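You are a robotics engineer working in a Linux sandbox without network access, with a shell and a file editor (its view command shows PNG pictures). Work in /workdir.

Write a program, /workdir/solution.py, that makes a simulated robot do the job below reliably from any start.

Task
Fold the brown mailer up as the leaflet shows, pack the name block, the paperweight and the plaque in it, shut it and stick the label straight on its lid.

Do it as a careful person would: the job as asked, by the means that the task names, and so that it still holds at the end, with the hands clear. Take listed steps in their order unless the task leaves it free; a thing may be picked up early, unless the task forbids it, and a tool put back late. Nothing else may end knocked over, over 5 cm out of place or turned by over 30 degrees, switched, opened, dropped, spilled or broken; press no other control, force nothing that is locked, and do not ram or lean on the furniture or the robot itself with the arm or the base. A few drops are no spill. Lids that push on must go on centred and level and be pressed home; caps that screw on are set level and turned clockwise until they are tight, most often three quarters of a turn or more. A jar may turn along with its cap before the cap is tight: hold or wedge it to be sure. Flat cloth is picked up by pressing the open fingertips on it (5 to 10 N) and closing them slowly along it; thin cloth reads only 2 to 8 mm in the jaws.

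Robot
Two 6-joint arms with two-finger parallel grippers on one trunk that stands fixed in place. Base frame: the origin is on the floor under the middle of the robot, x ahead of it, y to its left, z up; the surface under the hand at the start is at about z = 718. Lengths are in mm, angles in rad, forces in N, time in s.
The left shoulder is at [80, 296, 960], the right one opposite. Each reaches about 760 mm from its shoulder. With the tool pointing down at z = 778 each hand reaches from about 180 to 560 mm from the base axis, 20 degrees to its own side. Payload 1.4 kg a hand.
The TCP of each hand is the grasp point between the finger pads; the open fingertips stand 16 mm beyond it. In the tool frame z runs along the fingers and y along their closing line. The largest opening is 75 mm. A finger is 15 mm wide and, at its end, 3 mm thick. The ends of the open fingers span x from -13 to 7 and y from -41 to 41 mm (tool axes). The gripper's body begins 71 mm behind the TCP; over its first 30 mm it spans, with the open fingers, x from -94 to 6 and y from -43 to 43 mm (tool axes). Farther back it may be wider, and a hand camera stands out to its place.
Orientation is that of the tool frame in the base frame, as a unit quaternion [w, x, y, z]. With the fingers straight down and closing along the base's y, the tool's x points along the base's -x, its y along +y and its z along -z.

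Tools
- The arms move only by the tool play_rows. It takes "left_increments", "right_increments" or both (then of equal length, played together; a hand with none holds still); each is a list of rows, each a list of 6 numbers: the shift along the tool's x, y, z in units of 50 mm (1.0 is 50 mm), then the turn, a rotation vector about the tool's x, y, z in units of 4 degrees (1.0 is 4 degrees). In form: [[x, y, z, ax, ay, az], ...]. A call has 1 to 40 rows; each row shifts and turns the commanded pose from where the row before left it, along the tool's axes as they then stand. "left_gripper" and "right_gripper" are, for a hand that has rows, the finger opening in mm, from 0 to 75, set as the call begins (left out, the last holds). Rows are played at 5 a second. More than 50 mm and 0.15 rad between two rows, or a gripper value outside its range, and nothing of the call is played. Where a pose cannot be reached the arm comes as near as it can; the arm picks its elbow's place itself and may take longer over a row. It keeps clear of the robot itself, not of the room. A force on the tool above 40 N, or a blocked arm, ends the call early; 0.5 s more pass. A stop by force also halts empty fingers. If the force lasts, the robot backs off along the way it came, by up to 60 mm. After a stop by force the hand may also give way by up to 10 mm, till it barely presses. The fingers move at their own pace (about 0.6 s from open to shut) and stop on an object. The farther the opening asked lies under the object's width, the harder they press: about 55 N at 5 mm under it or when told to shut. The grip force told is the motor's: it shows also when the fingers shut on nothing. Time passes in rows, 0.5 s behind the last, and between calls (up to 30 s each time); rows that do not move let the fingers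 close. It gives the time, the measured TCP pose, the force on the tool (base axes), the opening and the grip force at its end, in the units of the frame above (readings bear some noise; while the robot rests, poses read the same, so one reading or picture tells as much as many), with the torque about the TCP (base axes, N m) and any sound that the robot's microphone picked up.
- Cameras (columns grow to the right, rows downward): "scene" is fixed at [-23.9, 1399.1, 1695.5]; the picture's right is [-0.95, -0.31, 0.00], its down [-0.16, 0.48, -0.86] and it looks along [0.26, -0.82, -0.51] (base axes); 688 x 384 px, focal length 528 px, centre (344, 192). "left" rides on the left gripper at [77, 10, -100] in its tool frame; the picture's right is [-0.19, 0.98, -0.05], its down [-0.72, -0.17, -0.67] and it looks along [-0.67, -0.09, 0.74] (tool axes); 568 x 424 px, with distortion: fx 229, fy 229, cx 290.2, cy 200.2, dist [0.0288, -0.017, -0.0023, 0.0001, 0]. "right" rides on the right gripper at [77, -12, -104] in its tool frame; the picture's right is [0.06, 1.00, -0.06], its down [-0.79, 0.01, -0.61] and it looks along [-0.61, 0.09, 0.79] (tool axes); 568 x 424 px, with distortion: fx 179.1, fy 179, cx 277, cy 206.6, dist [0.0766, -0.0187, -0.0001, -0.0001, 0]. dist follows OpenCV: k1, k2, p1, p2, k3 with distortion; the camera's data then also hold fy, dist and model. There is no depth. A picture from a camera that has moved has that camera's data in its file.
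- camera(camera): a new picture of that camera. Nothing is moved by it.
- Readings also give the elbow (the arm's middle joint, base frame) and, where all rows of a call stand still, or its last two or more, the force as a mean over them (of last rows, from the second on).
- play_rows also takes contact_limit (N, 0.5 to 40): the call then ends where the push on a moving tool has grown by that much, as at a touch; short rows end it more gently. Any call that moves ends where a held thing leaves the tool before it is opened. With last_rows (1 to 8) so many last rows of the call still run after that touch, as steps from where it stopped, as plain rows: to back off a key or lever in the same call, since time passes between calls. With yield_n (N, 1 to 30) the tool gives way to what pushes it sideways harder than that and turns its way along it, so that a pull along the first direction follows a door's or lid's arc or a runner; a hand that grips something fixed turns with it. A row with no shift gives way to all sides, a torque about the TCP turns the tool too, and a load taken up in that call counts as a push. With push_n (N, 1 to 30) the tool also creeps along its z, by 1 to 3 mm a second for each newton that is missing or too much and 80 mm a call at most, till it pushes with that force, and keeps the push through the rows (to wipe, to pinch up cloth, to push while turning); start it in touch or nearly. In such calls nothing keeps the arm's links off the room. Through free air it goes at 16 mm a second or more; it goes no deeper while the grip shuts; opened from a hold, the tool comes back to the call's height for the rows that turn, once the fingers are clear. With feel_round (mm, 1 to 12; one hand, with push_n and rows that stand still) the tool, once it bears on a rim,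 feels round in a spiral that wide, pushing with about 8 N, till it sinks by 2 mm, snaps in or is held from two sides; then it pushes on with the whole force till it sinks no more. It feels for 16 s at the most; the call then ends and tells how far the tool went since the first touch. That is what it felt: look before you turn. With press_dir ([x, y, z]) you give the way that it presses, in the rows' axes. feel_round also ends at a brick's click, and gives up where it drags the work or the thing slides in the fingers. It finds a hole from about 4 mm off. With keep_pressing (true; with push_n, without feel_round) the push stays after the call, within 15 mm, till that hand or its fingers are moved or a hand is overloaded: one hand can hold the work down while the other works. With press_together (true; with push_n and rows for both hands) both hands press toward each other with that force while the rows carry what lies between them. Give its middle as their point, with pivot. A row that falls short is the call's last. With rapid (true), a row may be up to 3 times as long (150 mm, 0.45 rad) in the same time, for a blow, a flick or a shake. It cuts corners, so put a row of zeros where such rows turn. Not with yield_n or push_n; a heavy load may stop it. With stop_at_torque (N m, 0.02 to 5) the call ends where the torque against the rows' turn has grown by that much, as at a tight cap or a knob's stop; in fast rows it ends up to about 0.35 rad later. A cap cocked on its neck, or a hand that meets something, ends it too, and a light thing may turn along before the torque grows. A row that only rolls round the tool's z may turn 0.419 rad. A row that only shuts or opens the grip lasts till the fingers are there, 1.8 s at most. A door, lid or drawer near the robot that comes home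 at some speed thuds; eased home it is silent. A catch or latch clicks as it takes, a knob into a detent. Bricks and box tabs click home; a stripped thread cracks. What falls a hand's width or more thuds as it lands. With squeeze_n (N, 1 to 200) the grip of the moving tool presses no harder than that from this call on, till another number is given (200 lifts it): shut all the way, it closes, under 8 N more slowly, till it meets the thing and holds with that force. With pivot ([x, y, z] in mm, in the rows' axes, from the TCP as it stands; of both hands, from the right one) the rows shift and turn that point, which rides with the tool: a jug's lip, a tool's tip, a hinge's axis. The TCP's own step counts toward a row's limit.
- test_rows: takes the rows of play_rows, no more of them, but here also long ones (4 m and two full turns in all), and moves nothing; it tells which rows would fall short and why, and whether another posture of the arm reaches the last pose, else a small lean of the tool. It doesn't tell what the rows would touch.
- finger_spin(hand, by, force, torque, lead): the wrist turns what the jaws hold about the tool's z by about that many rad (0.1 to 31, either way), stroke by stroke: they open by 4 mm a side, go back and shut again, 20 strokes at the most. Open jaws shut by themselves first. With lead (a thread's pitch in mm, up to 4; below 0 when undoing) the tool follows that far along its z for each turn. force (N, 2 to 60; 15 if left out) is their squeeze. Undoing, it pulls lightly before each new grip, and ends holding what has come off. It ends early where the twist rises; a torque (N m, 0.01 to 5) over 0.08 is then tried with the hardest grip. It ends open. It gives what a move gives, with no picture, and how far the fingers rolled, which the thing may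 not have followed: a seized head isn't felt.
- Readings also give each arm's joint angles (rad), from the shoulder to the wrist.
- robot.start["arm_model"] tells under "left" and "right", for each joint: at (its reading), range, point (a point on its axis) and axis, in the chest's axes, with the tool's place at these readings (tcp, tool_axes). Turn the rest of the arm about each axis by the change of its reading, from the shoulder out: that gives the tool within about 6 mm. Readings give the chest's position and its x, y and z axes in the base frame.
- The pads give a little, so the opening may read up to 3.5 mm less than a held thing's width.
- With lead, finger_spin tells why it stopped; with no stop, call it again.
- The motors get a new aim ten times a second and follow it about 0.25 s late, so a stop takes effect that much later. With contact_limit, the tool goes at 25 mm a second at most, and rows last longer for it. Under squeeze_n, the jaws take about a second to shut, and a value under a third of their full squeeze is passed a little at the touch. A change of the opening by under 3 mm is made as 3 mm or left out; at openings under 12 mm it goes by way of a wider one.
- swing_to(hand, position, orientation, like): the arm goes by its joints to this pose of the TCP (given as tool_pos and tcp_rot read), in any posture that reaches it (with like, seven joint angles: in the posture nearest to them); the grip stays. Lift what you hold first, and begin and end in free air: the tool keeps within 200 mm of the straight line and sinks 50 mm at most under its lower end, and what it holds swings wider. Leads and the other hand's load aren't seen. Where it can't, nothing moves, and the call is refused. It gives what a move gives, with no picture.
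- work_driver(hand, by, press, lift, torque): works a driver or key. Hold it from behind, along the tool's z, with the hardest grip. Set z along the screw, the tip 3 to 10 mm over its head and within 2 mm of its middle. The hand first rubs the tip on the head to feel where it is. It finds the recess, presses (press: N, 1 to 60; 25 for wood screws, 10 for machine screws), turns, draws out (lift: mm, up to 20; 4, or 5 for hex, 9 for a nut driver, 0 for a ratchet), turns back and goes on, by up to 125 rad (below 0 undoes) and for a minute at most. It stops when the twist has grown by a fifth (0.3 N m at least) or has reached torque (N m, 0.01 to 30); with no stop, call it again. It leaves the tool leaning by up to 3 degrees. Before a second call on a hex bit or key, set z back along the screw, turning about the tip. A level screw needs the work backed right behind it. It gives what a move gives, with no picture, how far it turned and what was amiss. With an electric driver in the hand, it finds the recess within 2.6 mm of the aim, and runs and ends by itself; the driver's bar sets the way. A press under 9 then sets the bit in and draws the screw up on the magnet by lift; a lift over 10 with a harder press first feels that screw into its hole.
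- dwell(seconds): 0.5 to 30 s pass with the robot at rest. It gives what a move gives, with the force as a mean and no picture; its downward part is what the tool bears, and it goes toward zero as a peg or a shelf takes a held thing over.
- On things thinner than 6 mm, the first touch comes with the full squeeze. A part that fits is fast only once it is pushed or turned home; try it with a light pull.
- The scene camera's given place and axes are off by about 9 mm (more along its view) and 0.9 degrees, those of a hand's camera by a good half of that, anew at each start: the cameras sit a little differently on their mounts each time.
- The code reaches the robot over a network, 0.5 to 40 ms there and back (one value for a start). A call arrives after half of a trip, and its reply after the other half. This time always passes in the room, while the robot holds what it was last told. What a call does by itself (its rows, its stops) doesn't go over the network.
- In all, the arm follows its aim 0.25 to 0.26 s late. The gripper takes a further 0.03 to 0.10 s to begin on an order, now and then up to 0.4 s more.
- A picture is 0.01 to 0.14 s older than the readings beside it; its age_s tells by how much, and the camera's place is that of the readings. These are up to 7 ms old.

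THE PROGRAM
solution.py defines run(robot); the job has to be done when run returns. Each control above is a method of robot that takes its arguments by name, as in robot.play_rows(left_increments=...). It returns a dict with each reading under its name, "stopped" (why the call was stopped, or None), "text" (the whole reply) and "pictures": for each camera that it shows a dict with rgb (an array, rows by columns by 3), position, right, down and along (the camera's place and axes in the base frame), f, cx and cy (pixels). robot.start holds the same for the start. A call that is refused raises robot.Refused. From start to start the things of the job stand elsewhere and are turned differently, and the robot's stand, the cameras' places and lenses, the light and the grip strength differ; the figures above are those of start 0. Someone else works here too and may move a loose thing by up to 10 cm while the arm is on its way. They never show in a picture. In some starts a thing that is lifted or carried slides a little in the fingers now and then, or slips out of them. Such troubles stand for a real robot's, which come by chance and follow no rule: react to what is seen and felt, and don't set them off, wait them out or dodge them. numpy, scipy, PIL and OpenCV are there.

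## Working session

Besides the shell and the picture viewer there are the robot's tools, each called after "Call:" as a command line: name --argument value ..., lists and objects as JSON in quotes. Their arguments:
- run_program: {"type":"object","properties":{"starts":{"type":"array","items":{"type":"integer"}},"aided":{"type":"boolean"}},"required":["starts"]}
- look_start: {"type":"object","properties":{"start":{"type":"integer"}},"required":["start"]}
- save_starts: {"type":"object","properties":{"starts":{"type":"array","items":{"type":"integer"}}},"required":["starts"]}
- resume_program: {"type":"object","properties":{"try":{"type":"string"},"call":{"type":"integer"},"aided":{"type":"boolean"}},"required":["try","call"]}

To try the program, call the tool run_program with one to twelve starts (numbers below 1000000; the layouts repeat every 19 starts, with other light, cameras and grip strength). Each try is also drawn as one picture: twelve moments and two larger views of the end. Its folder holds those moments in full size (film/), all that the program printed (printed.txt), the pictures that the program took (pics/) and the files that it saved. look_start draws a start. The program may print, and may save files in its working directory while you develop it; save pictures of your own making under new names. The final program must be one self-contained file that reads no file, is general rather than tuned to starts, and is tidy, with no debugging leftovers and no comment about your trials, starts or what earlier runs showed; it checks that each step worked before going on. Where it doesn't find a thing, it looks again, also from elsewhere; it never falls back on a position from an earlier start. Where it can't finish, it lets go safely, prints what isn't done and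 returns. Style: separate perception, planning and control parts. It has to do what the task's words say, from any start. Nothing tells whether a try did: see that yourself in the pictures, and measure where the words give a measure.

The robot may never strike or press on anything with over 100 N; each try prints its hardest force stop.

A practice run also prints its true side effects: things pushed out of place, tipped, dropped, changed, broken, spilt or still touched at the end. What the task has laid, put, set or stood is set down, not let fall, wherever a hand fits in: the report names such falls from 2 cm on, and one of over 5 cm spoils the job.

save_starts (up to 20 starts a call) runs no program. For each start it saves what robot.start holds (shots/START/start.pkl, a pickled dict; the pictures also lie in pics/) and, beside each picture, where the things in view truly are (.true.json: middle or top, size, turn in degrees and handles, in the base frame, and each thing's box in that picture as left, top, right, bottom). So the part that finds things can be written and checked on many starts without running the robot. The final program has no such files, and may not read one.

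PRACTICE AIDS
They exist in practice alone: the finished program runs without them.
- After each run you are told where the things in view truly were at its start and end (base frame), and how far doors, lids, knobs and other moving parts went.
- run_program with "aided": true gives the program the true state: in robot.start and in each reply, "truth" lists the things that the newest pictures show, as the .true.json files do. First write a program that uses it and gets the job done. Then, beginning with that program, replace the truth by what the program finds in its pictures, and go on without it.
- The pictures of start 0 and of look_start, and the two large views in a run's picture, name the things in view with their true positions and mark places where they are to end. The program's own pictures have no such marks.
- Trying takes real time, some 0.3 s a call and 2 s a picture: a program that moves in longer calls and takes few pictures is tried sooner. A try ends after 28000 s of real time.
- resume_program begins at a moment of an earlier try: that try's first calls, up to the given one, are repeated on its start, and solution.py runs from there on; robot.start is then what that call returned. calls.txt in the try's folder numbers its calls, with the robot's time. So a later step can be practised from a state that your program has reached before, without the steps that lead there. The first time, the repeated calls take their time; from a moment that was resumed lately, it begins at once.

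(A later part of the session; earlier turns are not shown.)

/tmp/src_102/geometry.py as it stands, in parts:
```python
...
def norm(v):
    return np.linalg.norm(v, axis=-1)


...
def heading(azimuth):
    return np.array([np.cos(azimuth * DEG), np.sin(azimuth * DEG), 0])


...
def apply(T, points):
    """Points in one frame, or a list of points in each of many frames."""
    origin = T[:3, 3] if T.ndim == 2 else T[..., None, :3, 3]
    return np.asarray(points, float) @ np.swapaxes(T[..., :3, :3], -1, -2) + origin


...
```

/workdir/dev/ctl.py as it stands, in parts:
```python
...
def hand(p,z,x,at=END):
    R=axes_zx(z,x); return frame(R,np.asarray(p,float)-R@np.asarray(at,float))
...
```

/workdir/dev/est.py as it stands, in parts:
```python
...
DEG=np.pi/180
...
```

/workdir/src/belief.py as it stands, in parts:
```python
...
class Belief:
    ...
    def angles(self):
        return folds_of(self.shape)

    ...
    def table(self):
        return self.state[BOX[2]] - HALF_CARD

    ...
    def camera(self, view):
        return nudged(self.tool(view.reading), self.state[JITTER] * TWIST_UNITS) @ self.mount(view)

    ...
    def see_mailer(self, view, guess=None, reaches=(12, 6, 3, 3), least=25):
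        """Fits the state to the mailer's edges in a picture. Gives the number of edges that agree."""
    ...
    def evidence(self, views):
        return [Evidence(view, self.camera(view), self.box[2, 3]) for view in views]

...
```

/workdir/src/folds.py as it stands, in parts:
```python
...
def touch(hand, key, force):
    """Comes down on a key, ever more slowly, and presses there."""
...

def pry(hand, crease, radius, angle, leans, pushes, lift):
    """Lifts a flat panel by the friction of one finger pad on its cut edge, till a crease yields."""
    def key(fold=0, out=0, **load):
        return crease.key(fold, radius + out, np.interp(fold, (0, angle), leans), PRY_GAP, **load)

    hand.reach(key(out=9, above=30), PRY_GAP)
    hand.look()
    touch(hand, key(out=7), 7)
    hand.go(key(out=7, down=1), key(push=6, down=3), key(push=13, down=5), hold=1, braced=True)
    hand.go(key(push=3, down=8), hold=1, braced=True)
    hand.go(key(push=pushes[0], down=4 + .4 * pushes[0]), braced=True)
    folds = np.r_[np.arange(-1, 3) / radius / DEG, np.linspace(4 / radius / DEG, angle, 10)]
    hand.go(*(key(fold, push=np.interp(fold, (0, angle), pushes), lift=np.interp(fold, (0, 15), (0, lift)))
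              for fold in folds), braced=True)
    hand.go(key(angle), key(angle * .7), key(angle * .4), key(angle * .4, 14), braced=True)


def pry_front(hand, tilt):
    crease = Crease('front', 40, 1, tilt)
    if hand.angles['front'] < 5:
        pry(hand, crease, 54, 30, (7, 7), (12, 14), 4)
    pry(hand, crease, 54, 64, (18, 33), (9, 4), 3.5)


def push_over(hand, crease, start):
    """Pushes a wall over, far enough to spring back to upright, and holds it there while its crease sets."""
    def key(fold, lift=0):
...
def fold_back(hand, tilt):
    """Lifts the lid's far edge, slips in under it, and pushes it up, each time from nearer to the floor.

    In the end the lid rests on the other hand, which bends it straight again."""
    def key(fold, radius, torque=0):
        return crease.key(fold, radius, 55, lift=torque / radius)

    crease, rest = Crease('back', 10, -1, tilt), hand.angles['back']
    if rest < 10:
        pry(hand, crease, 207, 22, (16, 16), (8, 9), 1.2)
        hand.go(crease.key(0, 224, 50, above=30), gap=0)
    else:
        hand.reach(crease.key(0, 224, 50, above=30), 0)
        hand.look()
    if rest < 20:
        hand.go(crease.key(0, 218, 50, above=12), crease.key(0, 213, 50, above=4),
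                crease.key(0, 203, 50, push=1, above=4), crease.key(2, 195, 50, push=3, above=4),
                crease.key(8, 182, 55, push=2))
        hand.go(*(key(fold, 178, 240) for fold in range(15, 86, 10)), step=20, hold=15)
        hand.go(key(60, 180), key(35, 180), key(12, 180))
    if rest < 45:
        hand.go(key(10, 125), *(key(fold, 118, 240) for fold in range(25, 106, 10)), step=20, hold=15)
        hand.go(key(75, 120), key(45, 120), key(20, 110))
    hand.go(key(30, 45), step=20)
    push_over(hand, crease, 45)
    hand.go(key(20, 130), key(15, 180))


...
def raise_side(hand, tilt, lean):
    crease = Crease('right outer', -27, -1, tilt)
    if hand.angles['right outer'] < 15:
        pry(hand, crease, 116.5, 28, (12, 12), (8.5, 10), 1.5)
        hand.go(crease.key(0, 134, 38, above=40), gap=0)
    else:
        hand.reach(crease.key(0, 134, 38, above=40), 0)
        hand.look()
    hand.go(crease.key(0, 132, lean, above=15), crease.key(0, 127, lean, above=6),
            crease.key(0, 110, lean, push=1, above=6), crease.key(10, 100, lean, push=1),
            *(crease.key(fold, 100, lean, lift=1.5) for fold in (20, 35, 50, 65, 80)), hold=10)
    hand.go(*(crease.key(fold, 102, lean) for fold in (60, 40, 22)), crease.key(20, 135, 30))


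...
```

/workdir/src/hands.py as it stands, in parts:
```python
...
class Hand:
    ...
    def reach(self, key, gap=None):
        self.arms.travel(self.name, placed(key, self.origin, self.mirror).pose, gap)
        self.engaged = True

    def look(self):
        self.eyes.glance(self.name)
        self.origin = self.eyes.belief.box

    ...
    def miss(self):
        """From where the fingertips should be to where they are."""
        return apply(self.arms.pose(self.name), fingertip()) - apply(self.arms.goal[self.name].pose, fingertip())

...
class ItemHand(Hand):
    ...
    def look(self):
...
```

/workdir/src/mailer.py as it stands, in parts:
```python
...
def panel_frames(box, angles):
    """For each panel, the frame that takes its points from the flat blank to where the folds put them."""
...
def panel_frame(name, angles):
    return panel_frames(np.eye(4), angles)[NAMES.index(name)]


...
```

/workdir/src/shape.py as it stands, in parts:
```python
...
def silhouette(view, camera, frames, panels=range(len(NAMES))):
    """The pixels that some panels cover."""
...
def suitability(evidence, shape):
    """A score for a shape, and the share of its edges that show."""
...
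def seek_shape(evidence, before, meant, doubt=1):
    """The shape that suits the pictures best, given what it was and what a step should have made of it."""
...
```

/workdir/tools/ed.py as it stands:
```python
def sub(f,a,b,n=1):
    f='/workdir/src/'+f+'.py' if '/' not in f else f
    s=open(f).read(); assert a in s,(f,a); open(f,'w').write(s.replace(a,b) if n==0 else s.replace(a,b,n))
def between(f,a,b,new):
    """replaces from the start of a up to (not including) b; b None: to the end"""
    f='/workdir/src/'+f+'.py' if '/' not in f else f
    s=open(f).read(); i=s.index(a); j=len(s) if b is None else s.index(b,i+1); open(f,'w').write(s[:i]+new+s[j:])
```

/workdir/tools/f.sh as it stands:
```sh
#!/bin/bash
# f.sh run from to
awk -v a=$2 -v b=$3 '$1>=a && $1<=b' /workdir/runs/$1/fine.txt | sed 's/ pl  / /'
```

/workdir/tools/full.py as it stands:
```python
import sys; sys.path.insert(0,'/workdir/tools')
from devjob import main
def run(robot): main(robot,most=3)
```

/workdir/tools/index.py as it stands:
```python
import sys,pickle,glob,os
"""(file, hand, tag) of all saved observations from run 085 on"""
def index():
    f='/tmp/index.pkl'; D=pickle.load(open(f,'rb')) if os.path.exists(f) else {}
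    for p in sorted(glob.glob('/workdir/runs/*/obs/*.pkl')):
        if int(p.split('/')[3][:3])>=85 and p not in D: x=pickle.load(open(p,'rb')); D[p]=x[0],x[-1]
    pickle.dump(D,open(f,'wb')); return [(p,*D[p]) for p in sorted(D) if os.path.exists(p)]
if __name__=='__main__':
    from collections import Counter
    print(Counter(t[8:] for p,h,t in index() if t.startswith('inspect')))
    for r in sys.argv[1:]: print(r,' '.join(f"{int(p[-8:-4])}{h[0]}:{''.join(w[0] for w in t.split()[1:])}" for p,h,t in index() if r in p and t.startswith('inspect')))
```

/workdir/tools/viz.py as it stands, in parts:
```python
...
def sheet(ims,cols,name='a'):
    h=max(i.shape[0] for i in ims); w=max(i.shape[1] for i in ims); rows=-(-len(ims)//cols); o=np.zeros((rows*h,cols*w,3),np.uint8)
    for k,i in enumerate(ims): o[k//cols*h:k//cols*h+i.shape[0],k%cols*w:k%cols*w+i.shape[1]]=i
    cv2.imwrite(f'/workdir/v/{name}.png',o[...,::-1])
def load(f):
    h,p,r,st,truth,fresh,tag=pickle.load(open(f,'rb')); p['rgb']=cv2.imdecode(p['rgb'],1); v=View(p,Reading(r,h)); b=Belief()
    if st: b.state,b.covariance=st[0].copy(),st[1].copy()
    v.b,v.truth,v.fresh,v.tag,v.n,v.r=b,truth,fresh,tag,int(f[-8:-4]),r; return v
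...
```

```bash
cd /workdir && cat runs/104*/log.txt | cut -c1-150
```

```text
STEP 2 fold the back wall @ 84
fold 84 r+1 fold_back[15] r1 + l+1 pin[20] r0
glance 88 l err[-1,-1,0,0]
glance 93 r err[-1,-1,0,0]
X 16 7 20 [2,-5,4] 20.5/19.6[3, 3, 0] rest -0.1
X 16 12 20 [-1,-5,9] 20.6/19.0[3, 3, 0] rest 0.1
X 12 7 20 [0,-6,9] 22.3/21.0[3, 4, 0] rest 0.2
X 12 12 20 [-3,-2,9] 28.2/0.0[0, 0, 0] rest 0.0
X 8 7 20 [-4,-2,4] 25.5/0.0[0, 0, 0] rest 0.0
X 8 12 20 [-1,-6,9] 22.2/20.5[3, 4, 0] rest 0.2
X 5 12 20 [0,-1,8] 23.9/0.0[0, 0, 0] rest 0.0
X 20 12 20 [-3,-2,7] 28.1/0.0[0, 0, 0] rest 0.0
X 10 12 120 [-2,-5,10] 116.4/114.5[9, 34, 6] rest 21.5
END 2 [457,57,168] f23 l8 nam[237,-200,7,-103,0] pla[25,-217,6,21,0] pap[170,-337,6,124,0] lab[-156,292,74,114,0] n153 sim315 real140
```

```bash
cd /workdir && tools/f.sh 104_start65 92 148 | sed -E 's/l\[([-0-9,]+)\] d\S+ F(\S+) g0/L\1 \2/' | cut -c1-110
```

```text
92 r[10,248,36] d[1,-2,1] F[0,1,1] g40
94 r[11,248,5] d[2,0,0] F[-2,1,9] g40
95 r[11,248,5] d[2,0,0] F[-2,-1,8] g40
96 L9,-35,-3 [-4,-7,20] r[10,235,6] d[1,-5,1] F[2,15,10] g41
97 L10,-36,-3 [-2,-5,18] r[10,237,6] d[1,-3,1] F[-2,4,4] g40
98 L10,-36,-3 [-2,-6,19] r[9,236,27] d[0,-3,1] F[1,7,-2] g40 b3 l3
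99 L9,-39,-3 [-4,-1,19] r[9,255,21] d[0,1,0] F[-2,-1,-2] g40 b0 l-0
100 r[10,248,4] d[1,0,-1] F[0,1,12] g40
101 r[10,248,5] d[1,0,-2] F[-2,0,11] g40
102 L10,-35,-3 [-3,-8,20] r[10,236,7] d[1,-5,0] F[3,11,2] g41
103 L10,-36,-3 [-5,-5,18] r[11,239,5] d[2,-2,-1] F[0,5,9] g40
104 L10,-36,-3 [-3,-5,18] r[10,236,26] d[1,-3,-1] F[1,6,-2] g40 b3 l3
105 L10,-38,-3 [-2,-1,19] r[9,255,21] d[0,1,-2] F[-3,-1,-3] g40 b-0 l0
106 r[12,251,3] d[3,3,-2] F[0,0,9] g40
107 r[12,250,3] d[2,3,-2] F[-1,0,9] g40
108 L10,-34,-3 [-2,-9,18] r[8,236,5] d[0,-5,-1] F[4,14,6] g41
109 L9,-36,-3 [-3,-4,19] r[9,238,4] d[0,-3,-1] F[-1,6,9] g40
110 L10,-36,-3 [-2,-6,19] r[8,237,26] d[-1,-4,1] F[0,5,-2] g40 b3 l4
111 L10,-38,-4 [0,-1,21] r[8,254,23] d[-1,-1,2] F[-2,-2,-1] g40 b0 l-0
112 r[11,250,3] d[3,2,-2] F[-2,0,9] g40
113 r[11,250,3] d[3,2,-3] F[-2,-1,7] g40
114 L9,-34,-2 [2,-6,17] r[3,204,18] d[-5,-35,12] F[1,1,-1] g40
115 L9,-36,-3 [-3,-4,21] r[10,226,7] d[2,-12,1] F[3,2,9] g40
116 L9,-36,-3 [-3,-4,22] r[2,214,35] d[-6,-24,9] F[1,0,-1] g40
117 L8,-39,-3 [2,0,18] r[8,252,22] d[0,0,0] F[-3,-1,-1] g40
118 r[9,249,2] d[1,3,-3] F[-1,-2,4] g40
119 r[10,249,1] d[1,3,-2] F[-2,-1,7] g40
120 L9,-35,-2 [-1,-7,16] r[2,204,15] d[-7,-34,11] F[1,2,-1] g40
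121 L9,-36,-3 [-4,-4,17] r[6,222,7] d[-2,-17,3] F[4,2,4] g40
122 L9,-36,-3 [-3,-4,19] r[0,211,32] d[-9,-27,8] F[-1,0,-1] g40
123 L9,-38,-4 [0,0,19] r[8,252,20] d[0,-1,0] F[-3,-1,-1] g40
124 r[11,246,2] d[3,1,-2] F[-2,-1,8] g40
125 r[11,247,2] d[3,1,-2] F[-1,-2,5] g40
126 L9,-35,-3 [1,-7,17] r[9,235,4] d[1,-4,0] F[3,14,3] g41
127 L9,-36,-3 [2,-5,18] r[11,237,2] d[3,-2,-2] F[0,6,9] g40
128 L9,-36,-3 [1,-4,18] r[10,235,24] d[1,-3,0] F[2,5,-3] g40 b3 l4
129 L9,-39,-3 [-3,0,19] r[7,252,22] d[-1,-1,2] F[-3,-1,-1] g40 b0 l-0
130 r[13,249,1] d[4,4,-2] F[-2,-1,4] g40
131 r[12,250,0] d[4,4,-2] F[3,1,4] g40
132 L9,-34,-2 [1,-6,17] r[-3,196,13] d[-11,-43,10] F[3,2,1] g40
133 L9,-36,-3 [-3,-6,18] r[5,217,5] d[-3,-22,3] F[-1,1,8] g40
134 L9,-36,-3 [-4,-5,19] r[-1,211,29] d[-9,-27,7] F[0,0,-2] g40
135 L9,-39,-4 [-3,1,21] r[7,253,18] d[-1,1,0] F[-2,-2,-1] g40
136 r[8,249,6] d[0,3,-1] F[-1,0,12] g40
137 r[8,249,7] d[0,2,-2] F[-3,-2,4] g40
138 L9,-34,-2 [-2,-7,19] r[4,210,22] d[-4,-30,14] F[-1,1,-1] g40
139 L9,-36,-3 [-4,-5,19] r[10,231,10] d[2,-9,1] F[3,2,7] g40
140 L9,-36,-3 [-3,-5,19] r[5,217,38] d[-3,-22,9] F[0,0,-2] g40
141 L9,-39,-4 [0,0,20] r[8,254,23] d[0,1,-2] F[-3,0,-1] g40
142 r[10,250,2] d[2,4,-3] F[0,1,5] g40
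143 r[10,249,2] d[2,4,-2] F[-1,-1,6] g40
144 L9,-34,-3 [0,-7,20] r[9,235,5] d[0,-4,0] F[-3,9,3] g41
145 L9,-35,-3 [-3,-4,15] r[9,238,3] d[1,-1,-2] F[1,5,10] g40
146 L9,-35,-3 [-3,-5,18] r[9,194,119] d[1,-12,1] F[2,5,0] g40 b9 l34 t6
147 L9,-39,-3 [-3,0,19] r[6,252,21] d[-2,0,0] F[-3,-1,-2] g40 b-0 l8 t0
148 r[6,252,21] d[-2,0,0] F[-2,-2,0] g40
```

```bash
cd /workdir && cat > /tmp/e.py <<'EOF'
import sys; sys.path.insert(0,'/workdir/tools')
from ed import *
between('folds','def pry(hand','def pry_front','''def pry(hand, crease, radius, angle, leans, pushes, lift):
    """Lifts a flat panel by the friction of one fingertip on its cut edge, till a crease yields."""
    def key(fold=0, out=0, **load):
        return crease.key(fold, radius + out, np.interp(fold, (0, angle), leans), PRY_GAP, **load)

    def rising(folds):
        return [key(fold, -2, push=np.interp(fold, (0, angle), pushes), lift=np.interp(fold, (0, 15), (0, lift)))
                for fold in folds]

    first = np.array([-1, 0, 1, 2, 4, 9]) / radius / DEG
    hand.reach(key(out=9, above=30), PRY_GAP)
    hand.look()
    for harder in (0, 2, 4):
        touch(hand, key(out=7), 7)
        hand.go(key(out=7, down=2), key(out=-1, push=4, down=3 + harder), key(out=-4, push=12, down=7 + harder),
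                hold=1, braced=True)
        hand.go(key(out=-2, push=3, down=7), hold=1, braced=True)
        hand.go(key(out=-2, push=pushes[0], down=8 + harder), *rising(first), braced=True)
        if norm(hand.miss()) < 13:
            break
        hand.go(key(out=-2, above=10), braced=True)
    hand.go(*rising(np.linspace(first[-1], angle, 10)[1:]), braced=True)
    hand.go(key(angle), key(angle * .7), key(angle * .4), key(angle * .4, 14), braced=True)


''')
sub('folds','pry(hand, crease, 207, 22, (16, 16), (8, 9), 1.2)','pry(hand, crease, 207, 34, (12, 14), (7.5, 10.5), 1.2)')
sub('folds','pry(hand, crease, 116.5, 28, (12, 12), (8.5, 10), 1.5)','pry(hand, crease, 116.5, 36, (12, 14), (8, 9), 1.5)')
sub('folds','''    if rest < 10:
        pry(''','''    if edge_height(hand, 'tuck') < 10:
        pry(''')
sub('folds','''    if hand.angles['right outer'] < 15:
        pry(''','''    if edge_height(hand, 'right inner') < 12:
        pry(''')
sub('folds','def pry(hand','''def edge_height(hand, name):
    """How far the free edge of a panel stands off the table."""
    panel = PANELS[name]
    return apply(panel_frame(name, hand.angles), (panel.outline @ panel.outward[:2]).max() * panel.outward)[2]


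def pry(hand''')
EOF
python /tmp/e.py; cat src/belief.py src/shape.py
```

```text
from shape import *

# ======================================================================================================
# Perception: the errors of the arms, the mailer's place and its folds, in one Kalman filter
# ======================================================================================================

# For each arm: 6 joint offsets, 4 sags, shift and turn of its base, shift and turn of its camera.
ARM_MEAN = np.r_[np.zeros(6), .03, .15, .4, .6, np.zeros(12)]
ARM_SPREAD = np.r_[.7, 1, 1, 1.7, 1.7, 1.7, .05, .1, .2, .3, 5, 5, 5, .8, 1, .5, 4.5, 4.5, 5.5, .6, .6, .6]
JITTER_SPREAD = np.r_[.35, .35, .35, .12, .12, .12]
ARM = {'left': np.arange(16), 'right': np.arange(22, 38)}
MOUNT = {'left': np.arange(16, 22), 'right': np.arange(38, 44)}
BOX, FOLDS, JITTER, STATES = np.arange(44, 50), np.arange(50, 66), np.arange(66, 72), 72
PLACE = BOX[[0, 1, 5]]
SHAPE = np.r_[PLACE, FOLDS]
TWIST_UNITS = np.array([1, 1, 1, DEG, DEG, DEG])
LINK_WEIGHTS = 9.8e-3 * np.array([1.3, 1, .4, .35, .7])
TABLE_HEIGHT = 720


def error_twists(hand, q):
    """How each error of an arm moves its tool."""
    T, places, joint_axes = forward(hand, q)
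    masses = np.array([places[1:3].mean(0), places[2:4].mean(0), *places[4:], apply(T, [-44, 0, -110])])
    sag = [np.cross(LINK_WEIGHTS[j - 1:] @ (masses[j - 1:] - places[j]), -Z) @ joint_axes[j]
           for j in range(1, 5)]
    joints = np.c_[np.cross(joint_axes, T[:3, 3] - places), joint_axes] * DEG
    base = np.c_[np.cross(np.eye(3), T[:3, 3] - places[0]), np.eye(3)] * DEG
    return np.vstack([joints, joints[1:5] * np.c_[sag], np.eye(3, 6), base])


Outline = namedtuple('Outline', 'panel point pixel normal width on_card')


def outline(view, camera, frames):
    """The mailer's edges as a camera should see them."""
    eye = camera[:3, 3]
    cut = EDGE_BEYOND < 0
    panel, point, normal = EDGE_PANEL[cut], EDGE_POINT[cut], EDGE_NORMAL[cut]
    facing = np.sign(dot(eye - folded(frames, panel, point), frames[panel, :3, 2]))[:, None] * Z
    point = point + HALF_CARD * facing
    pixel, ahead, beyond, below = (view.project(camera, folded(frames, panel, point + offset))
                                   for offset in (0, np.cross(Z, normal), normal, -2 * HALF_CARD * facing))
    across = square_to(ahead - pixel, beyond - pixel)
    depth = np.min([card_depth(frames, eye, folded(frames, panel, point + out * normal), panel)
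                    for out in (4, 7)], 0)
    shown = view.contains(pixel) & (depth > 1.02)
    width = np.maximum(dot(below - pixel, across), 0)
    return Outline(*(a[shown] for a in (panel, point, pixel, across, width, depth < 9)))


class Belief:
    def __init__(self):
        self.state = np.r_[ARM_MEAN, ARM_MEAN, 0, 0, TABLE_HEIGHT, np.zeros(25)]
        self.covariance = np.diag(np.r_[ARM_SPREAD, ARM_SPREAD, 50, 50, 8, .01, .01, 20, [.01] * 22] ** 2)

    def reset(self, which, value, spread):
        self.state[which] = value
        self.covariance[which, :] = self.covariance[:, which] = 0
        self.covariance[which, which] = np.square(spread)

    @property
    def shape(self):
        return self.state[SHAPE]

    @property
    def box(self):
        x, y, z, roll, pitch, yaw = self.state[BOX]
        return frame(rot([roll * DEG, pitch * DEG, 0]) @ turn(2, yaw * DEG), (x, y, z))

    @property
    def angles(self):
        return folds_of(self.shape)

    @property
    def table(self):
        return self.state[BOX[2]] - HALF_CARD

    def tool(self, reading):
        """Where the tool truly is."""
        return nudged(reading.pose, self.state[ARM[reading.hand]] @ error_twists(reading.hand, reading.joints))

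    def joints_for(self, hand, T):
        """The joint readings at which the tool truly is at T."""
        q = inverse(hand, T)[0]
        for _ in range(2):
            q = inverse(hand, nudged(T, -self.state[ARM[hand]] @ error_twists(hand, q)))[0]
        return q

    def joint_errors(self, hand):
        """About how far the true joint angles lie from their readings, close before the trunk."""
        q = np.array([-.5 * SIDE[hand], .5, 2.2, .3, 0, 0])
        return q - self.joints_for(hand, forward(hand, q)[0])

    def mount(self, view):
        return nudged(view.mount, self.state[MOUNT[view.hand]] * TWIST_UNITS)

    def camera(self, view):
        return nudged(self.tool(view.reading), self.state[JITTER] * TWIST_UNITS) @ self.mount(view)

    def see_fingertips(self, view):
        for side in (-1, 1):
            pixel = find_fingertip(view, self.mount(view), side)
            if pixel is None:
                continue
            tip = np.array([5.1, side * (view.reading.gap / 2 + 1.7), 15.7])
            expected = view.project(self.mount(view), tip)
            H = np.zeros((2, STATES))
            H[:, MOUNT[view.hand]] = np.transpose([view.project(nudged(self.mount(view), step), tip) - expected
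                                                   for step in np.diag(TWIST_UNITS) / 10]) * 10
            weight = np.linalg.inv(H @ self.covariance @ H.T + .25 * np.eye(2))
            if (pixel - expected) @ weight @ (pixel - expected) < 20:
                gain = self.covariance @ H.T @ weight
                self.state += gain @ (pixel - expected)
                self.covariance -= gain @ H @ self.covariance

    def sensitivity(self, view, frames, panels, points, slopes):
        """How the state moves points of the mailer in a picture, given their slopes in px/mm."""
        tool, eye = self.tool(view.reading), self.camera(view)[:3, 3]
        H = np.zeros((len(points), STATES))
        by_tool = -np.c_[slopes, np.cross(points - tool[:3, 3], slopes)]
        H[:, ARM[view.hand]] = by_tool @ error_twists(view.hand, view.reading.joints).T
        H[:, MOUNT[view.hand]] = -np.c_[slopes @ tool[:3, :3],
                                        np.cross(points - eye, slopes) @ tool[:3, :3] * DEG]
        H[:, JITTER] = by_tool * TWIST_UNITS
        H[:, BOX] = np.c_[slopes, np.cross(points - self.box[:3, 3], slopes) * DEG]
        for i, (hinge, T) in enumerate(zip(HINGES, frames[1:])):
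            levers = np.cross(points - apply(T, PANELS[hinge].hinge), slopes)
            H[:, FOLDS[i]] = MOVED_BY[panels, i] * (levers @ T[:3, :3] @ np.cross(PANELS[hinge].outward, Z)) * DEG
        return H

    def see_mailer(self, view, guess=None, reaches=(12, 6, 3, 3), least=25):
        """Fits the state to the mailer's edges in a picture. Gives the number of edges that agree."""
        self.reset(JITTER, 0, JITTER_SPREAD)
        prior, certainty = self.state.copy(), np.linalg.inv(self.covariance)
        if guess is not None:
            self.state[PLACE] = guess
        agreeing = 0
        for reach in reaches:
            edges = outline(view, self.camera(view), panel_frames(self.box, self.angles))
            agreeing = 0
            if len(edges.panel) < least:
                break
            offsets, misfit, near, far = find_edges(view, edges.pixel, edges.normal, edges.width, reach)
            allowed = (warmth(near) - warmth(far) > .2) & ~is_dark(near) & ~is_dark(far) & ~edges.on_card[:, None]
            offset, found = best_edges(offsets, misfit, allowed & (far.mean(-1) > near.mean(-1) - .9))
            if found.sum() < least:
                break
            panels, points, normals = edges.panel[found], edges.point[found], edges.normal[found]
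            targets = edges.pixel[found] + normals * offset[found, None]
            for scale in np.maximum(.7, reach * .5 * .7 ** np.arange(6)):
                camera, frames = self.camera(view), panel_frames(self.box, self.angles)
                world = folded(frames, panels, points)
                pixels = view.project(camera, world)
                errors = dot(pixels - targets, normals)
                slopes = np.transpose([dot(view.project(camera, world + axis / 10) - pixels, normals) * 10
                                       for axis in (X, Y, Z)])
                H = self.sensitivity(view, frames, panels, world, slopes)
                weighted = H.T / (.6 * (1 + (errors / scale) ** 2)) ** 2
                information = certainty + weighted @ H
                self.state -= np.linalg.solve(information, weighted @ errors + certainty @ (self.state - prior))
            agreeing = int((abs(errors) < 1).sum()) if (abs(errors) < 1).mean() > .6 else 0
        if agreeing < least:
            self.state = prior
            return 0
        self.covariance = np.linalg.inv(information)
        self.reset(JITTER, 0, JITTER_SPREAD)
        return agreeing

    def evidence(self, views):
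        return [Evidence(view, self.camera(view), self.box[2, 3]) for view in views]

    def refind_mailer(self, view, reach):
        return self.see_mailer(view, seek_place(self.evidence([view]), self.shape, reach, 9)[:3])

    def discover_mailer(self, views):
        """Finds the flat blank anywhere on the table."""
        places = grid(np.arange(160, 660, 25), np.arange(-400, 401, 25), np.arange(-180, 180, 10)).reshape(-1, 3)
        scores = np.array([one.of_places(self.shape, places) for one in self.evidence(views)])
        for i in np.argsort(-scores.max(1)):
            self.reset(PLACE, places[scores[i].argmax()], (60, 60, 20))
            if self.refind_mailer(views[i], 30) > 90:
                return views[i]
        return None

    def track_mailer(self, views, meant, doubt):
        """Finds the mailer's shape after a step that was meant to change it. Tells whether it did."""
        evidence = self.evidence(views)
        shape = seek_shape(evidence, self.shape, meant, doubt)
        if suitability(evidence, shape)[1] < .55 - .06 * doubt:
            return False
        self.reset(SHAPE, shape, np.r_[3, 3, 1.2, .3 + .7 * looseness(folds_of(shape))])
        for view in views:
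            self.see_mailer(view, reaches=(5, 3, 3))
        return True

    def confirm_mailer(self, view):
        """Refines the state by a near picture. Tells whether the mailer is still where it was."""
        self.see_mailer(view, reaches=(6, 3, 3))
        evidence = self.evidence([view])
        shown = suitability(evidence, self.shape)[1]
        return shown > .4 or shown > max(
            .12, suitability(evidence, seek_shape(evidence, self.shape, self.shape))[1] - .35)
from sight import *

# ======================================================================================================
# Perception: a wide search for the mailer's shape, which is its place (x, y, yaw) followed by its folds
# ======================================================================================================

DIRECTIONS = 12
BORDER = np.flatnonzero(EDGE_BEYOND < EDGE_PANEL)[::2]
CORNER_PANEL = np.concatenate([[number] * len(PANELS[name].outline) for number, name in enumerate(NAMES)])
CORNER_POINT = np.array([(x, y, 0) for panel in PANELS.values() for x, y in panel.outline])
SHAPE_UNITS = np.r_[1, 1, .5, [{'back': .7, 'lid': .7}.get(name, 1.3) for name in HINGES]]


def folds_of(shape):
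    return dict(zip(HINGES, shape[3:]))


def shape_moves():
    """Changes of a shape: each value alone, and each fold with the next one turning back."""
    single = np.diag(SHAPE_UNITS)
    moves = list(single[:3])
    for name, move in zip(HINGES, single[3:]):
        moves.append(move)
        for child, other in zip(HINGES, np.eye(len(single))[3:]):
            if PANELS[child].parent == name and PANELS[child].outward @ PANELS[name].outward:
                moves.append(unit(move) - (1.4 if name == 'back' else 1) * other)
    return np.array(moves)


def silhouette(view, camera, frames, panels=range(len(NAMES))):
    """The pixels that some panels cover."""
    pixels = np.round(view.project(camera, folded(frames, CORNER_PANEL, CORNER_POINT))).astype(np.int32)
    covered = np.zeros(view.card.shape, np.uint8)
    for panel in panels:
        cv2.fillPoly(covered, [pixels[CORNER_PANEL == panel]], 1)
    return covered


def edge_maps(view):
    """For each direction, how much each pixel speaks for an edge that runs that way."""
    smooth = 125 * np.log(cv2.GaussianBlur(view.rgb, (0, 0), 1) + 70)
    slopes = [cv2.Sobel(smooth[..., :2] + smooth[..., 1:], -1, *order) / 2 for order in ((1, 0), (0, 1))]
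    strongest = np.hypot(*slopes).argmax(-1)[..., None]
    dx, dy = (np.take_along_axis(slope, strongest, -1)[..., 0] for slope in slopes)
    least = max(12, 3 * np.median(np.hypot(dx, dy)[smooth[..., 1] <= np.percentile(smooth[..., 1], 20)]))
    edges = cv2.Canny(dx.astype(np.int16), dy.astype(np.int16), least, 2 * least, L2gradient=True) > 0
    course = np.arctan2(dx, -dy) / DEG
    distances = np.array([cv2.distanceTransform(
        (~edges | (abs(wrap(course - direction, 180)) > 18)).astype(np.uint8), cv2.DIST_L2, 3)
        for direction in np.arange(DIRECTIONS) * 180 / DIRECTIONS])
    return (1 / (1 + (distances / 3) ** 2) - .3) * ndimage.maximum_filter(abs(view.card), 5)


class Evidence:
    """Tells how well shapes of the mailer suit one picture."""

    def __init__(self, view, camera, height):
        self.view, self.camera, self.height, self.edges = view, camera, height, edge_maps(view)

    def of_places(self, shape, places):
        """By the silhouette alone, for many places near to a shape's own."""
        frames, cut = panel_frames(np.eye(4), folds_of(shape)), np.flatnonzero(EDGE_BEYOND < 0)[::3]
        beside = folded(frames, EDGE_PANEL[cut], (EDGE_POINT + 16 * EDGE_NORMAL)[cut])
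        eye = apply(inv(level(shape[:3], self.height)), self.camera[:3, 3])
        beside = beside[card_depth(frames, eye, beside, EDGE_PANEL[cut]) == 9]
        on, card = folded(frames, FACE_PANEL, FACE_POINT)[::7], cv2.GaussianBlur(self.view.card, (0, 0), 3)

        def share(points, some):
            return sample(card, self.view.project(self.camera, apply(level(some, self.height), points))).mean(1)

        return np.concatenate([share(on, some) - share(beside, some) / 2
                               for some in np.array_split(places, len(places) // 2000 + 1)])

    def of_silhouette(self, frames):
        covered = silhouette(self.view, self.camera, frames)
        return cv2.mean(self.view.card, covered)[0] * cv2.countNonZero(covered)

    def of_edges(self, frames, points, courses, weights):
        pixels, ahead = self.view.project(self.camera, [points, points + courses])
        shown = self.view.contains(pixels) & (card_depth(frames, self.camera[:3, 3], points, EDGE_PANEL[BORDER]) > .98)
        (columns, rows), (dx, dy) = np.round(pixels[shown]).astype(int).T, (ahead - pixels)[shown].T
        directions = np.round(np.arctan2(dy, dx) * DIRECTIONS / np.pi).astype(int) % DIRECTIONS
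        lengths = np.hypot(dx, dy) * weights[shown]
        return self.edges[directions, rows, columns] @ lengths, (self.edges[0, rows, columns] != 0) @ lengths


def suitability(evidence, shape):
    """A score for a shape, and the share of its edges that show."""
    frames = panel_frames(level(shape[:3], evidence[0].height), folds_of(shape))
    panels = EDGE_PANEL[BORDER]
    points = folded(frames, panels, EDGE_POINT[BORDER])
    courses = folded(frames, panels, (EDGE_POINT + EDGE_NORMAL[:, [1, 0, 2]] * [1, -1, 0])[BORDER]) - points
    weights = np.where(EDGE_BEYOND[BORDER] < 0, 1, np.interp(abs(shape[2 + panels]), (15, 50), (0, 1)))
    edges, length = np.mean([one.of_edges(frames, points, courses, weights) for one in evidence], 0)
    return edges + np.mean([one.of_silhouette(frames) for one in evidence]) / 70, edges / (length + 1) + .3


def seek_place(evidence, shape, reach, swing):
    for span, turning, fineness in ((reach, swing, 1), (12, 7, 3)):
        steps, turns = (np.linspace(-most, most, 2 * int(most * fineness / step) + 1)
                        for most, step in ((span, 12), (turning, 7)))
        places = shape[:3] + grid(steps, steps, turns).reshape(-1, 3)
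        shape = np.r_[places[sum(one.of_places(shape, places) for one in evidence).argmax()], shape[3:]]
    return shape


def looseness(angles):
    """How much each fold may change while work goes on elsewhere."""
    loose = {name: 4 * (abs(angles[name]) > 4 or name.endswith(('ear', 'lid')) and angles[PANELS[name].parent] > 40)
             for name in HINGES}
    for side in HANDS:
        if min(angles[f'{side} outer'], angles[f'{side} inner']) > 75:
            loose.update({name: 0 for name in HINGES if name.startswith(side) and 'wing' not in name}, front=0, back=0)
    return np.array(list(loose.values()))


def seek_shape(evidence, before, meant, doubt=1):
    """The shape that suits the pictures best, given what it was and what a step should have made of it."""
    low, high = np.minimum(before, meant), np.maximum(before, meant)
    worked = (high > low)[3:]
    loose = np.maximum(looseness(folds_of(meant)), 8 * worked)

    def merit(shape):
        surprise = (shape - shape.clip(low, high))[3:] / (loose + .1)
        return suitability(evidence, shape)[0] - (surprise ** 2).sum() / 2

    def climb(shape, some_moves, steps):
        for move in some_moves:
            shape = max((shape + step * move for step in steps), key=merit)
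        return shape

    moves = np.array([move for move in shape_moves() if not move[3:][loose == 0].any()])
    working = moves[abs(moves[:, 3:]) @ worked > 0]
    shapes = [np.r_[(before + meant)[:3] / 2, (before + share * (meant - before))[3:]]
              for share in (np.linspace(0, 1, 4) if worked.any() else [1])]
    reach, swing = 60 * doubt + norm((high - low)[:2]) / 2, 28 * doubt + (high - low)[2] / 2
    shapes = [max((shape, seek_place(evidence, shape, reach, swing)), key=merit) for shape in shapes]
    for kept in (3, 2, 1):
        shapes = [climb(shape, moves[:3], (-12, -8, -4, -2, 0, 2, 4, 8, 12)) for shape in shapes]
        shapes = sorted((climb(shape, working, range(-24, 25, 4)) for shape in shapes), key=merit)[-kept:]
    shape = shapes[0]
    for steps in (range(-12, 13, 3), range(-4, 5, 2), range(-1, 2)):
        shape = climb(shape, moves, steps)
    return shape
```

```bash
cd /workdir && cat tools/t_glance.py tools/insp.py; grep -n "moved\|glance" runs/103_start57/log.txt | head -12
```

```text
import sys; sys.path.insert(0,'/workdir/tools')
from t_shape import *
import multiprocessing as mp
def f(e):
    v=load(e[0]); b=v.b; E=b.evidence([v]); r=np.random.default_rng(v.n); s=b.shape; m=s.copy(); m[:2]+=heading(r.uniform(0,360))[:2]*r.uniform(15,80)
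    return e[2][7:],suitability(E,s)[1],suitability(E,m)[1],e[0][14:]
R=mp.Pool(2).map(f,[e for e in IDX if e[2].startswith('glance') and int(e[0][14:17])>=int(sys.argv[1])])
for t in dict.fromkeys(r[0] for r in R):
    a=np.array([r[1:3] for r in R if r[0]==t])*100; print(t,len(a),np.percentile(a[:,0],[0,10,50]).round(),np.percentile(a[:,1],[50,90]).round())
print([(r[3],round(r[1],2)) for r in sorted(R,key=lambda r:r[1])[:8]])
import sys; sys.path.insert(0,'/workdir/tools')
from viz import *
def crop(v,k=1.,w=150,h=115,im=None):
    c=v.project(v.b.camera(v),apply(v.b.box,(0,20,45))).astype(int); im=v.rgb.astype(np.uint8) if im is None else im; c=np.clip(c,0,[567,423])
    im=np.pad(im,((200,200),(200,200),(0,0)))[c[1]+200-h:c[1]+200+h,c[0]+200-w:c[0]+200+w]
    im=np.ascontiguousarray(cv2.resize(im,None,fx=k,fy=k,interpolation=cv2.INTER_CUBIC)[::-1,::-1]); cv2.putText(im,str(v.n),(3,16),0,.55,(255,0,0),2); return im
if __name__=='__main__':
    sheet([crop(load(f"/workdir/runs/{a.split(':')[0]}/obs/{int(a.split(':')[1]):04d}.pkl")) for a in sys.argv[1:]],4)
11:glance 79 l err[0,0,0,0]
17:!! 116 the mailer has moved @ glance:96
20:!! 133 the mailer has moved @ glance:96
23:!! 150 the mailer has moved @ glance:96
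26:!! 172 could not pry the front wall up: the mailer has moved @ complete:45
27:END 1 m m !116 the mailer has moved !133 the mailer has moved !150 the mailer has moved !172 could not pry the front wall up: the mai STOP could not pry the front wall up: the mailer has moved [375,111,-131] nam[-64,-182,8,99,0] pla[-262,64,7,-20,0] pap[-315,-81,7,-4,0] lab[96,325,74,13,0] n173 sim460 real598
```

```bash
cd /workdir && export OMP_NUM_THREADS=1 && ls runs/103_start57/obs | tr '\n' ' ' | cut -c300-700; cat tools/viz.py | head -30; cat > /tmp/a.py <<'EOF'
import sys; sys.path.insert(0,'/workdir/tools')
from viz import *
import glob
fs=[f for f in sorted(glob.glob('/workdir/runs/103_start57/obs/*.pkl')) if 108<int(f[-8:-4])<=116]
ims=[]
for f in fs:
    v=load(f); b=v.b; E=b.evidence([v]); s=b.shape
    fr=panel_frames(b.box,b.angles)
    print(f,suitability(E,s),suitability(E,seek_shape(E,s,s)),np.round(seek_shape(E,s,s)-s)[:3])
    im=v.rgb.astype(np.uint8).copy(); m=silhouette(v,b.camera(v),fr); im[cv2.morphologyEx(m,cv2.MORPH_GRADIENT,np.ones((2,2)))>0]=(255,0,0); ims.append(im)
sheet(ims[-2:],2)
EOF
python /tmp/a.py
```

```text
07.pkl 0110.pkl 0112.pkl 0116.pkl 0122.pkl 0124.pkl 0127.pkl 0129.pkl 0133.pkl 0139.pkl 0141.pkl 0144.pkl 0146.pkl 0150.pkl 0156.pkl 0158.pkl 0161.pkl 0163.pkl 0165.pkl 0167.pkl 0170.pkl 0172.pkl 
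import sys,pickle,glob,time,json; sys.path.insert(0,'/workdir/src')
from belief import *
np.set_printoptions(precision=1,suppress=True,linewidth=200)
def layout(i):
    T={}
    for f in glob.glob(f'/workdir/shots/{i}/**/*.true.json',recursive=True):
        d=json.load(open(f)); d=d if isinstance(d,list) else d.get('things',d)
        for t in d: T[t['name']]=t
    return T
def draw(b,v,k=1.,text='',all=False):
    im=cv2.resize(v.rgb.astype(np.uint8),None,fx=k,fy=k,interpolation=cv2.INTER_CUBIC)
    e=outline(v,b.camera(v),panel_frames(b.box,b.angles))
    for p,o in zip(e.pixel,e.on_card): 
        x,y=np.round((p+.5)*k-.5).astype(int); im[y:y+2,x:x+2]=(255,0,0) if o else (0,0,255)
    im=np.ascontiguousarray(im[::-1,::-1]); cv2.putText(im,text,(3,16),0,.55,(255,0,0),2); return im
def sheet(ims,cols,name='a'):
    h=max(i.shape[0] for i in ims); w=max(i.shape[1] for i in ims); rows=-(-len(ims)//cols); o=np.zeros((rows*h,cols*w,3),np.uint8)
    for k,i in enumerate(ims): o[k//cols*h:k//cols*h+i.shape[0],k%cols*w:k%cols*w+i.shape[1]]=i
    cv2.imwrite(f'/workdir/v/{name}.png',o[...,::-1])
def load(f):
    h,p,r,st,truth,fresh,tag=pickle.load(open(f,'rb')); p['rgb']=cv2.imdecode(p['rgb'],1); v=View(p,Reading(r,h)); b=Belief()
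    if st: b.state,b.covariance=st[0].copy(),st[1].copy()
    v.b,v.truth,v.fresh,v.tag,v.n,v.r=b,truth,fresh,tag,int(f[-8:-4]),r; return v
def obs(run): return sorted(glob.glob(f'/workdir/runs/{run}/obs/*.pkl'))
SURVEYS=[d.split('/')[-1] for d in sorted(glob.glob('/workdir/runs/08[01]_start*'))]
def true_frame(t): return level([*t['centre'][:2],t['yaw']],t['centre'][2])
def gauge(b,truth): return b.box@inv(true_frame(truth['brown mailer']))
/workdir/runs/103_start57/obs/0110.pkl (np.float64(295.3530974682785), np.float64(0.0636583935315013)) (np.float64(495.07468205946896), np.float64(0.5767966046998835)) [ 26.  56. -26.]
/workdir/runs/103_start57/obs/0112.pkl (np.float64(300.8788592271654), np.float64(0.06619099139836115)) (np.float64(493.52610822117424), np.float64(0.34540018624778235)) [ 26.  55. -26.]
/workdir/runs/103_start57/obs/0116.pkl (np.float64(1015.0251460750054), np.float64(0.08355063502621424)) (np.float64(1017.9082044457006), np.float64(0.08651433944281767)) [-2. -2. -0.]
```

View /workdir/v/a.png

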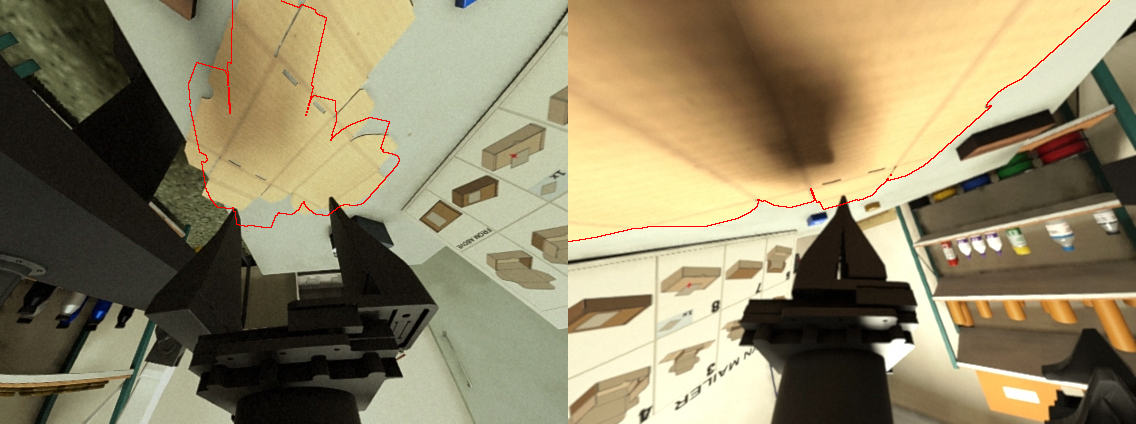

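```bash
cd /workdir && export OMP_NUM_THREADS=1 && python tools/index.py >/dev/null 2>&1; cat > tools/t_glance.py <<'EOF'
import sys; sys.path.insert(0,'/workdir/tools')
from t_shape import *
import multiprocessing as mp
def f(e):
    v=load(e[0]); b=v.b; b.see_mailer(v,reaches=(6,3,3)); E=b.evidence([v]); r=np.random.default_rng(v.n); s=b.shape; m=s.copy(); m[:2]+=heading(r.uniform(0,360))[:2]*r.uniform(20,90)
    o=[]
    for k,x in enumerate((s,m)):
        a=suitability(E,x)
        if a[1]>.4 or k and v.n%5: o.append((k,a[1],np.nan,np.nan,np.nan,e[0][14:])); continue
        y=seek_shape(E,x,x); c=suitability(E,y); o.append((k,a[1],c[1],c[0]-a[0],norm((y-x)[:3]*[1,1,2]),e[0][14:]))
    return o
R=sum(mp.Pool(2).map(f,[e for e in IDX if e[2].startswith('glance') and int(e[0][14:17])>=int(sys.argv[1])]),[])
pickle.dump(R,open('/tmp/gl.pkl','wb'))
for k in (0,1):
    A=[r for r in R if r[0]==k]; print(k,len(A),np.mean([r[1]>.4 for r in A]))
    print(' '.join(f'{r[1]*100:.0f}/{r[2]*100:.0f}/{r[3]:.0f}/{r[4]:.0f}' for r in sorted((r for r in A if r[2]==r[2]),key=lambda r:r[3])))
EOF
time python tools/t_glance.py 87
```

```text
0 293 0.9453924914675768
22/22/0/0 4/4/0/1 8/9/1/2 25/27/2/1 9/13/4/4 4/3/4/1 34/38/6/2 24/27/7/2 34/41/9/0 31/49/61/9 38/78/75/6 33/73/80/5 38/67/164/7 25/74/169/8 33/61/172/12 30/75/179/5
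1 293 0.023890784982935155
20/32/21/71 25/72/73/35 25/73/86/39 15/30/92/24 27/68/159/43 8/51/161/48 17/60/171/27 24/80/178/40 10/62/193/62 26/80/196/26 25/64/196/56 14/75/212/59 27/73/227/35 15/7/228/79 31/74/238/66 12/77/277/62 11/82/278/54 7/81/279/83 25/80/291/20 12/87/294/20 31/86/302/52 9/6/317/50 16/65/348/86 11/45/355/93 25/78/356/23 9/77/357/69 33/48/362/52 23/80/365/49 21/70/372/69 21/82/375/50 4/54/380/53 7/85/382/56 7/67/399/56 5/51/434/50 2/68/437/69 2/48/441/66 6/74/450/62 6/55/477/63 13/27/545/54 3/63/1047/57 17/75/1088/59
real	0m29.125s
user	0m53.764s
sys	0m3.402s
```

```bash
cd /workdir && cat > /tmp/e.py <<'EOF'
import sys; sys.path.insert(0,'/workdir/tools')
from ed import *
between('belief','        shown = suitability(evidence, self.shape)[1]',None,'''        score, shown = suitability(evidence, self.shape)
        if shown > .4:
            return True
        best = seek_shape(evidence, self.shape, self.shape)
        return suitability(evidence, best)[0] < score + 40 or norm(((best - self.shape) / SHAPE_UNITS)[:3]) < 16
''')
EOF
python /tmp/e.py; cp tools/full.py solution.py; head -20 src/geometry.py; cat src/loads.py
```

```text
import re
from collections import Counter, namedtuple
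from contextlib import ExitStack, contextmanager, suppress
from itertools import product

import cv2
import numpy as np
from scipy import ndimage, optimize, spatial, special
from scipy.spatial.transform import Rotation

# ======================================================================================================
# Geometry (mm, N; angles in degrees, but joint angles and rotation vectors in rad)
# ======================================================================================================

DEG = np.pi / 180
X, Y, Z = np.eye(3)


class Setback(Exception):
    """A step did not go as meant: the hands let go, and the job is looked at anew."""
from folds import *

# ======================================================================================================
# Control: what a hand does with an item or the label, in that thing's frame or the mailer's
# ======================================================================================================

Grasp = namedtuple('Grasp', 'key width toward')
TIP_HEIGHT = 3
LABEL_SPOT = np.array([20, 0, 54.5])


def item_grasp(name, toward, camera, tilt):
    key = at((0, 0, TIP_HEIGHT + abs(tilt) / 15), across(toward, 0, camera, tilt))
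    return Grasp(key, abs(heading(toward)) @ ITEMS[name].size, toward)


def pick_up(hand, grasp):
    touching = raised(grasp.key, -TIP_HEIGHT)
    hand.reach(raised(grasp.key, 50), min(grasp.width + 28, 75))
    hand.look()
    hand.go(raised(grasp.key, 24))
    hand.look()
    touch(hand, touching, 6)
    hand.expect(hand.miss()[2] < 9, 'a finger came down on something')
    hand.go(touching, grasp.key)
    hand.grip(200, 12, grasp.width + 8)
    hand.go(raised(grasp.key, 25), step=12)


def set_down(hand, grasp, spot, lean):
    """With a lean, the item comes down on one edge and tips flat as the fingers open."""
    edge = spot + grasp.width / 2 * heading(grasp.toward)
    key = Key(about(edge, heading(grasp.toward + 90), lean) @ shift(*spot) @ grasp.key.pose)
    above = Key(shift(*(64 * Z + lean * heading(grasp.toward) if spot[2] else 25 * Z)) @ key.pose)
    hand.reach(above)
    hand.go(raised(key, 16), step=15)
    touch(hand, key, 4)
    hand.expect(norm(hand.miss()) < 22, 'the thing does not go down')
    hand.go(key)
    hand.expect(hand.holds(), 'the thing has slipped from the fingers')
    hand.release(grasp.width + 12)
    hand.go(above)


def label_key(y, z, slope, swing, camera):
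    """A key at the label's near end, with a finger above it and one below."""
    return at((0, y, z), turn(0, -slope * DEG) @ turn(2, swing * DEG) @ axes(Y, camera * X))


def peel_label(hand, swing, camera, slope):
    key = label_key(-27, -2, slope, swing, camera)
    before = Key(shift(26 * np.tan(swing * DEG), -26, 5) @ key.pose)
    hand.reach(raised(before, 30), 22)
    hand.look()
    hand.go(before, key, step=10, hold=1)
    hand.grip(200, -2, 3)
    hand.go(*(label_key(y, z, slope + z / 6, swing, camera) for y, z in ((-32, 8), (-39, 20), (-44, 40), (-44, 80))),
            step=6)


def on_lid(key):
    return Key(shift(*LABEL_SPOT) @ key.pose)


def lay_label(hand, swing, camera, slope):
    """Sets the label's far end on the lid, and lowers its near end in an arc about that."""
    arc = [on_lid(label_key(39 - 67 * np.cos(angle), 67 * np.sin(angle), slope, swing, camera))
           for angle in np.linspace(slope + 3, 5, 6) * DEG]
    hand.reach(raised(arc[0], 22))
    hand.look()
    hand.go(*arc, step=6, hold=1)


def let_label_go(hand, swing, camera, slope):
    first, *others = (on_lid(label_key(y, z, slope, swing, camera))
                      for y, z in ((-25, 12), (-32, 12), (-46, 15), (-55, 18), (-62, 30)))
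    hand.go(first, gap=12, hold=3)
    hand.go(*others, step=4)


def press_label(hand, R):
    pin(hand, LABEL_SPOT + 22 * Y, R, 7)


def smooth_label(hand, R):
    for y in (0, -27):
        key = at(LABEL_SPOT + y * Y, R)
        hand.go(raised(key, 25))
        touch(hand, key, 7)
        hand.go(key, raised(key, 25))
```

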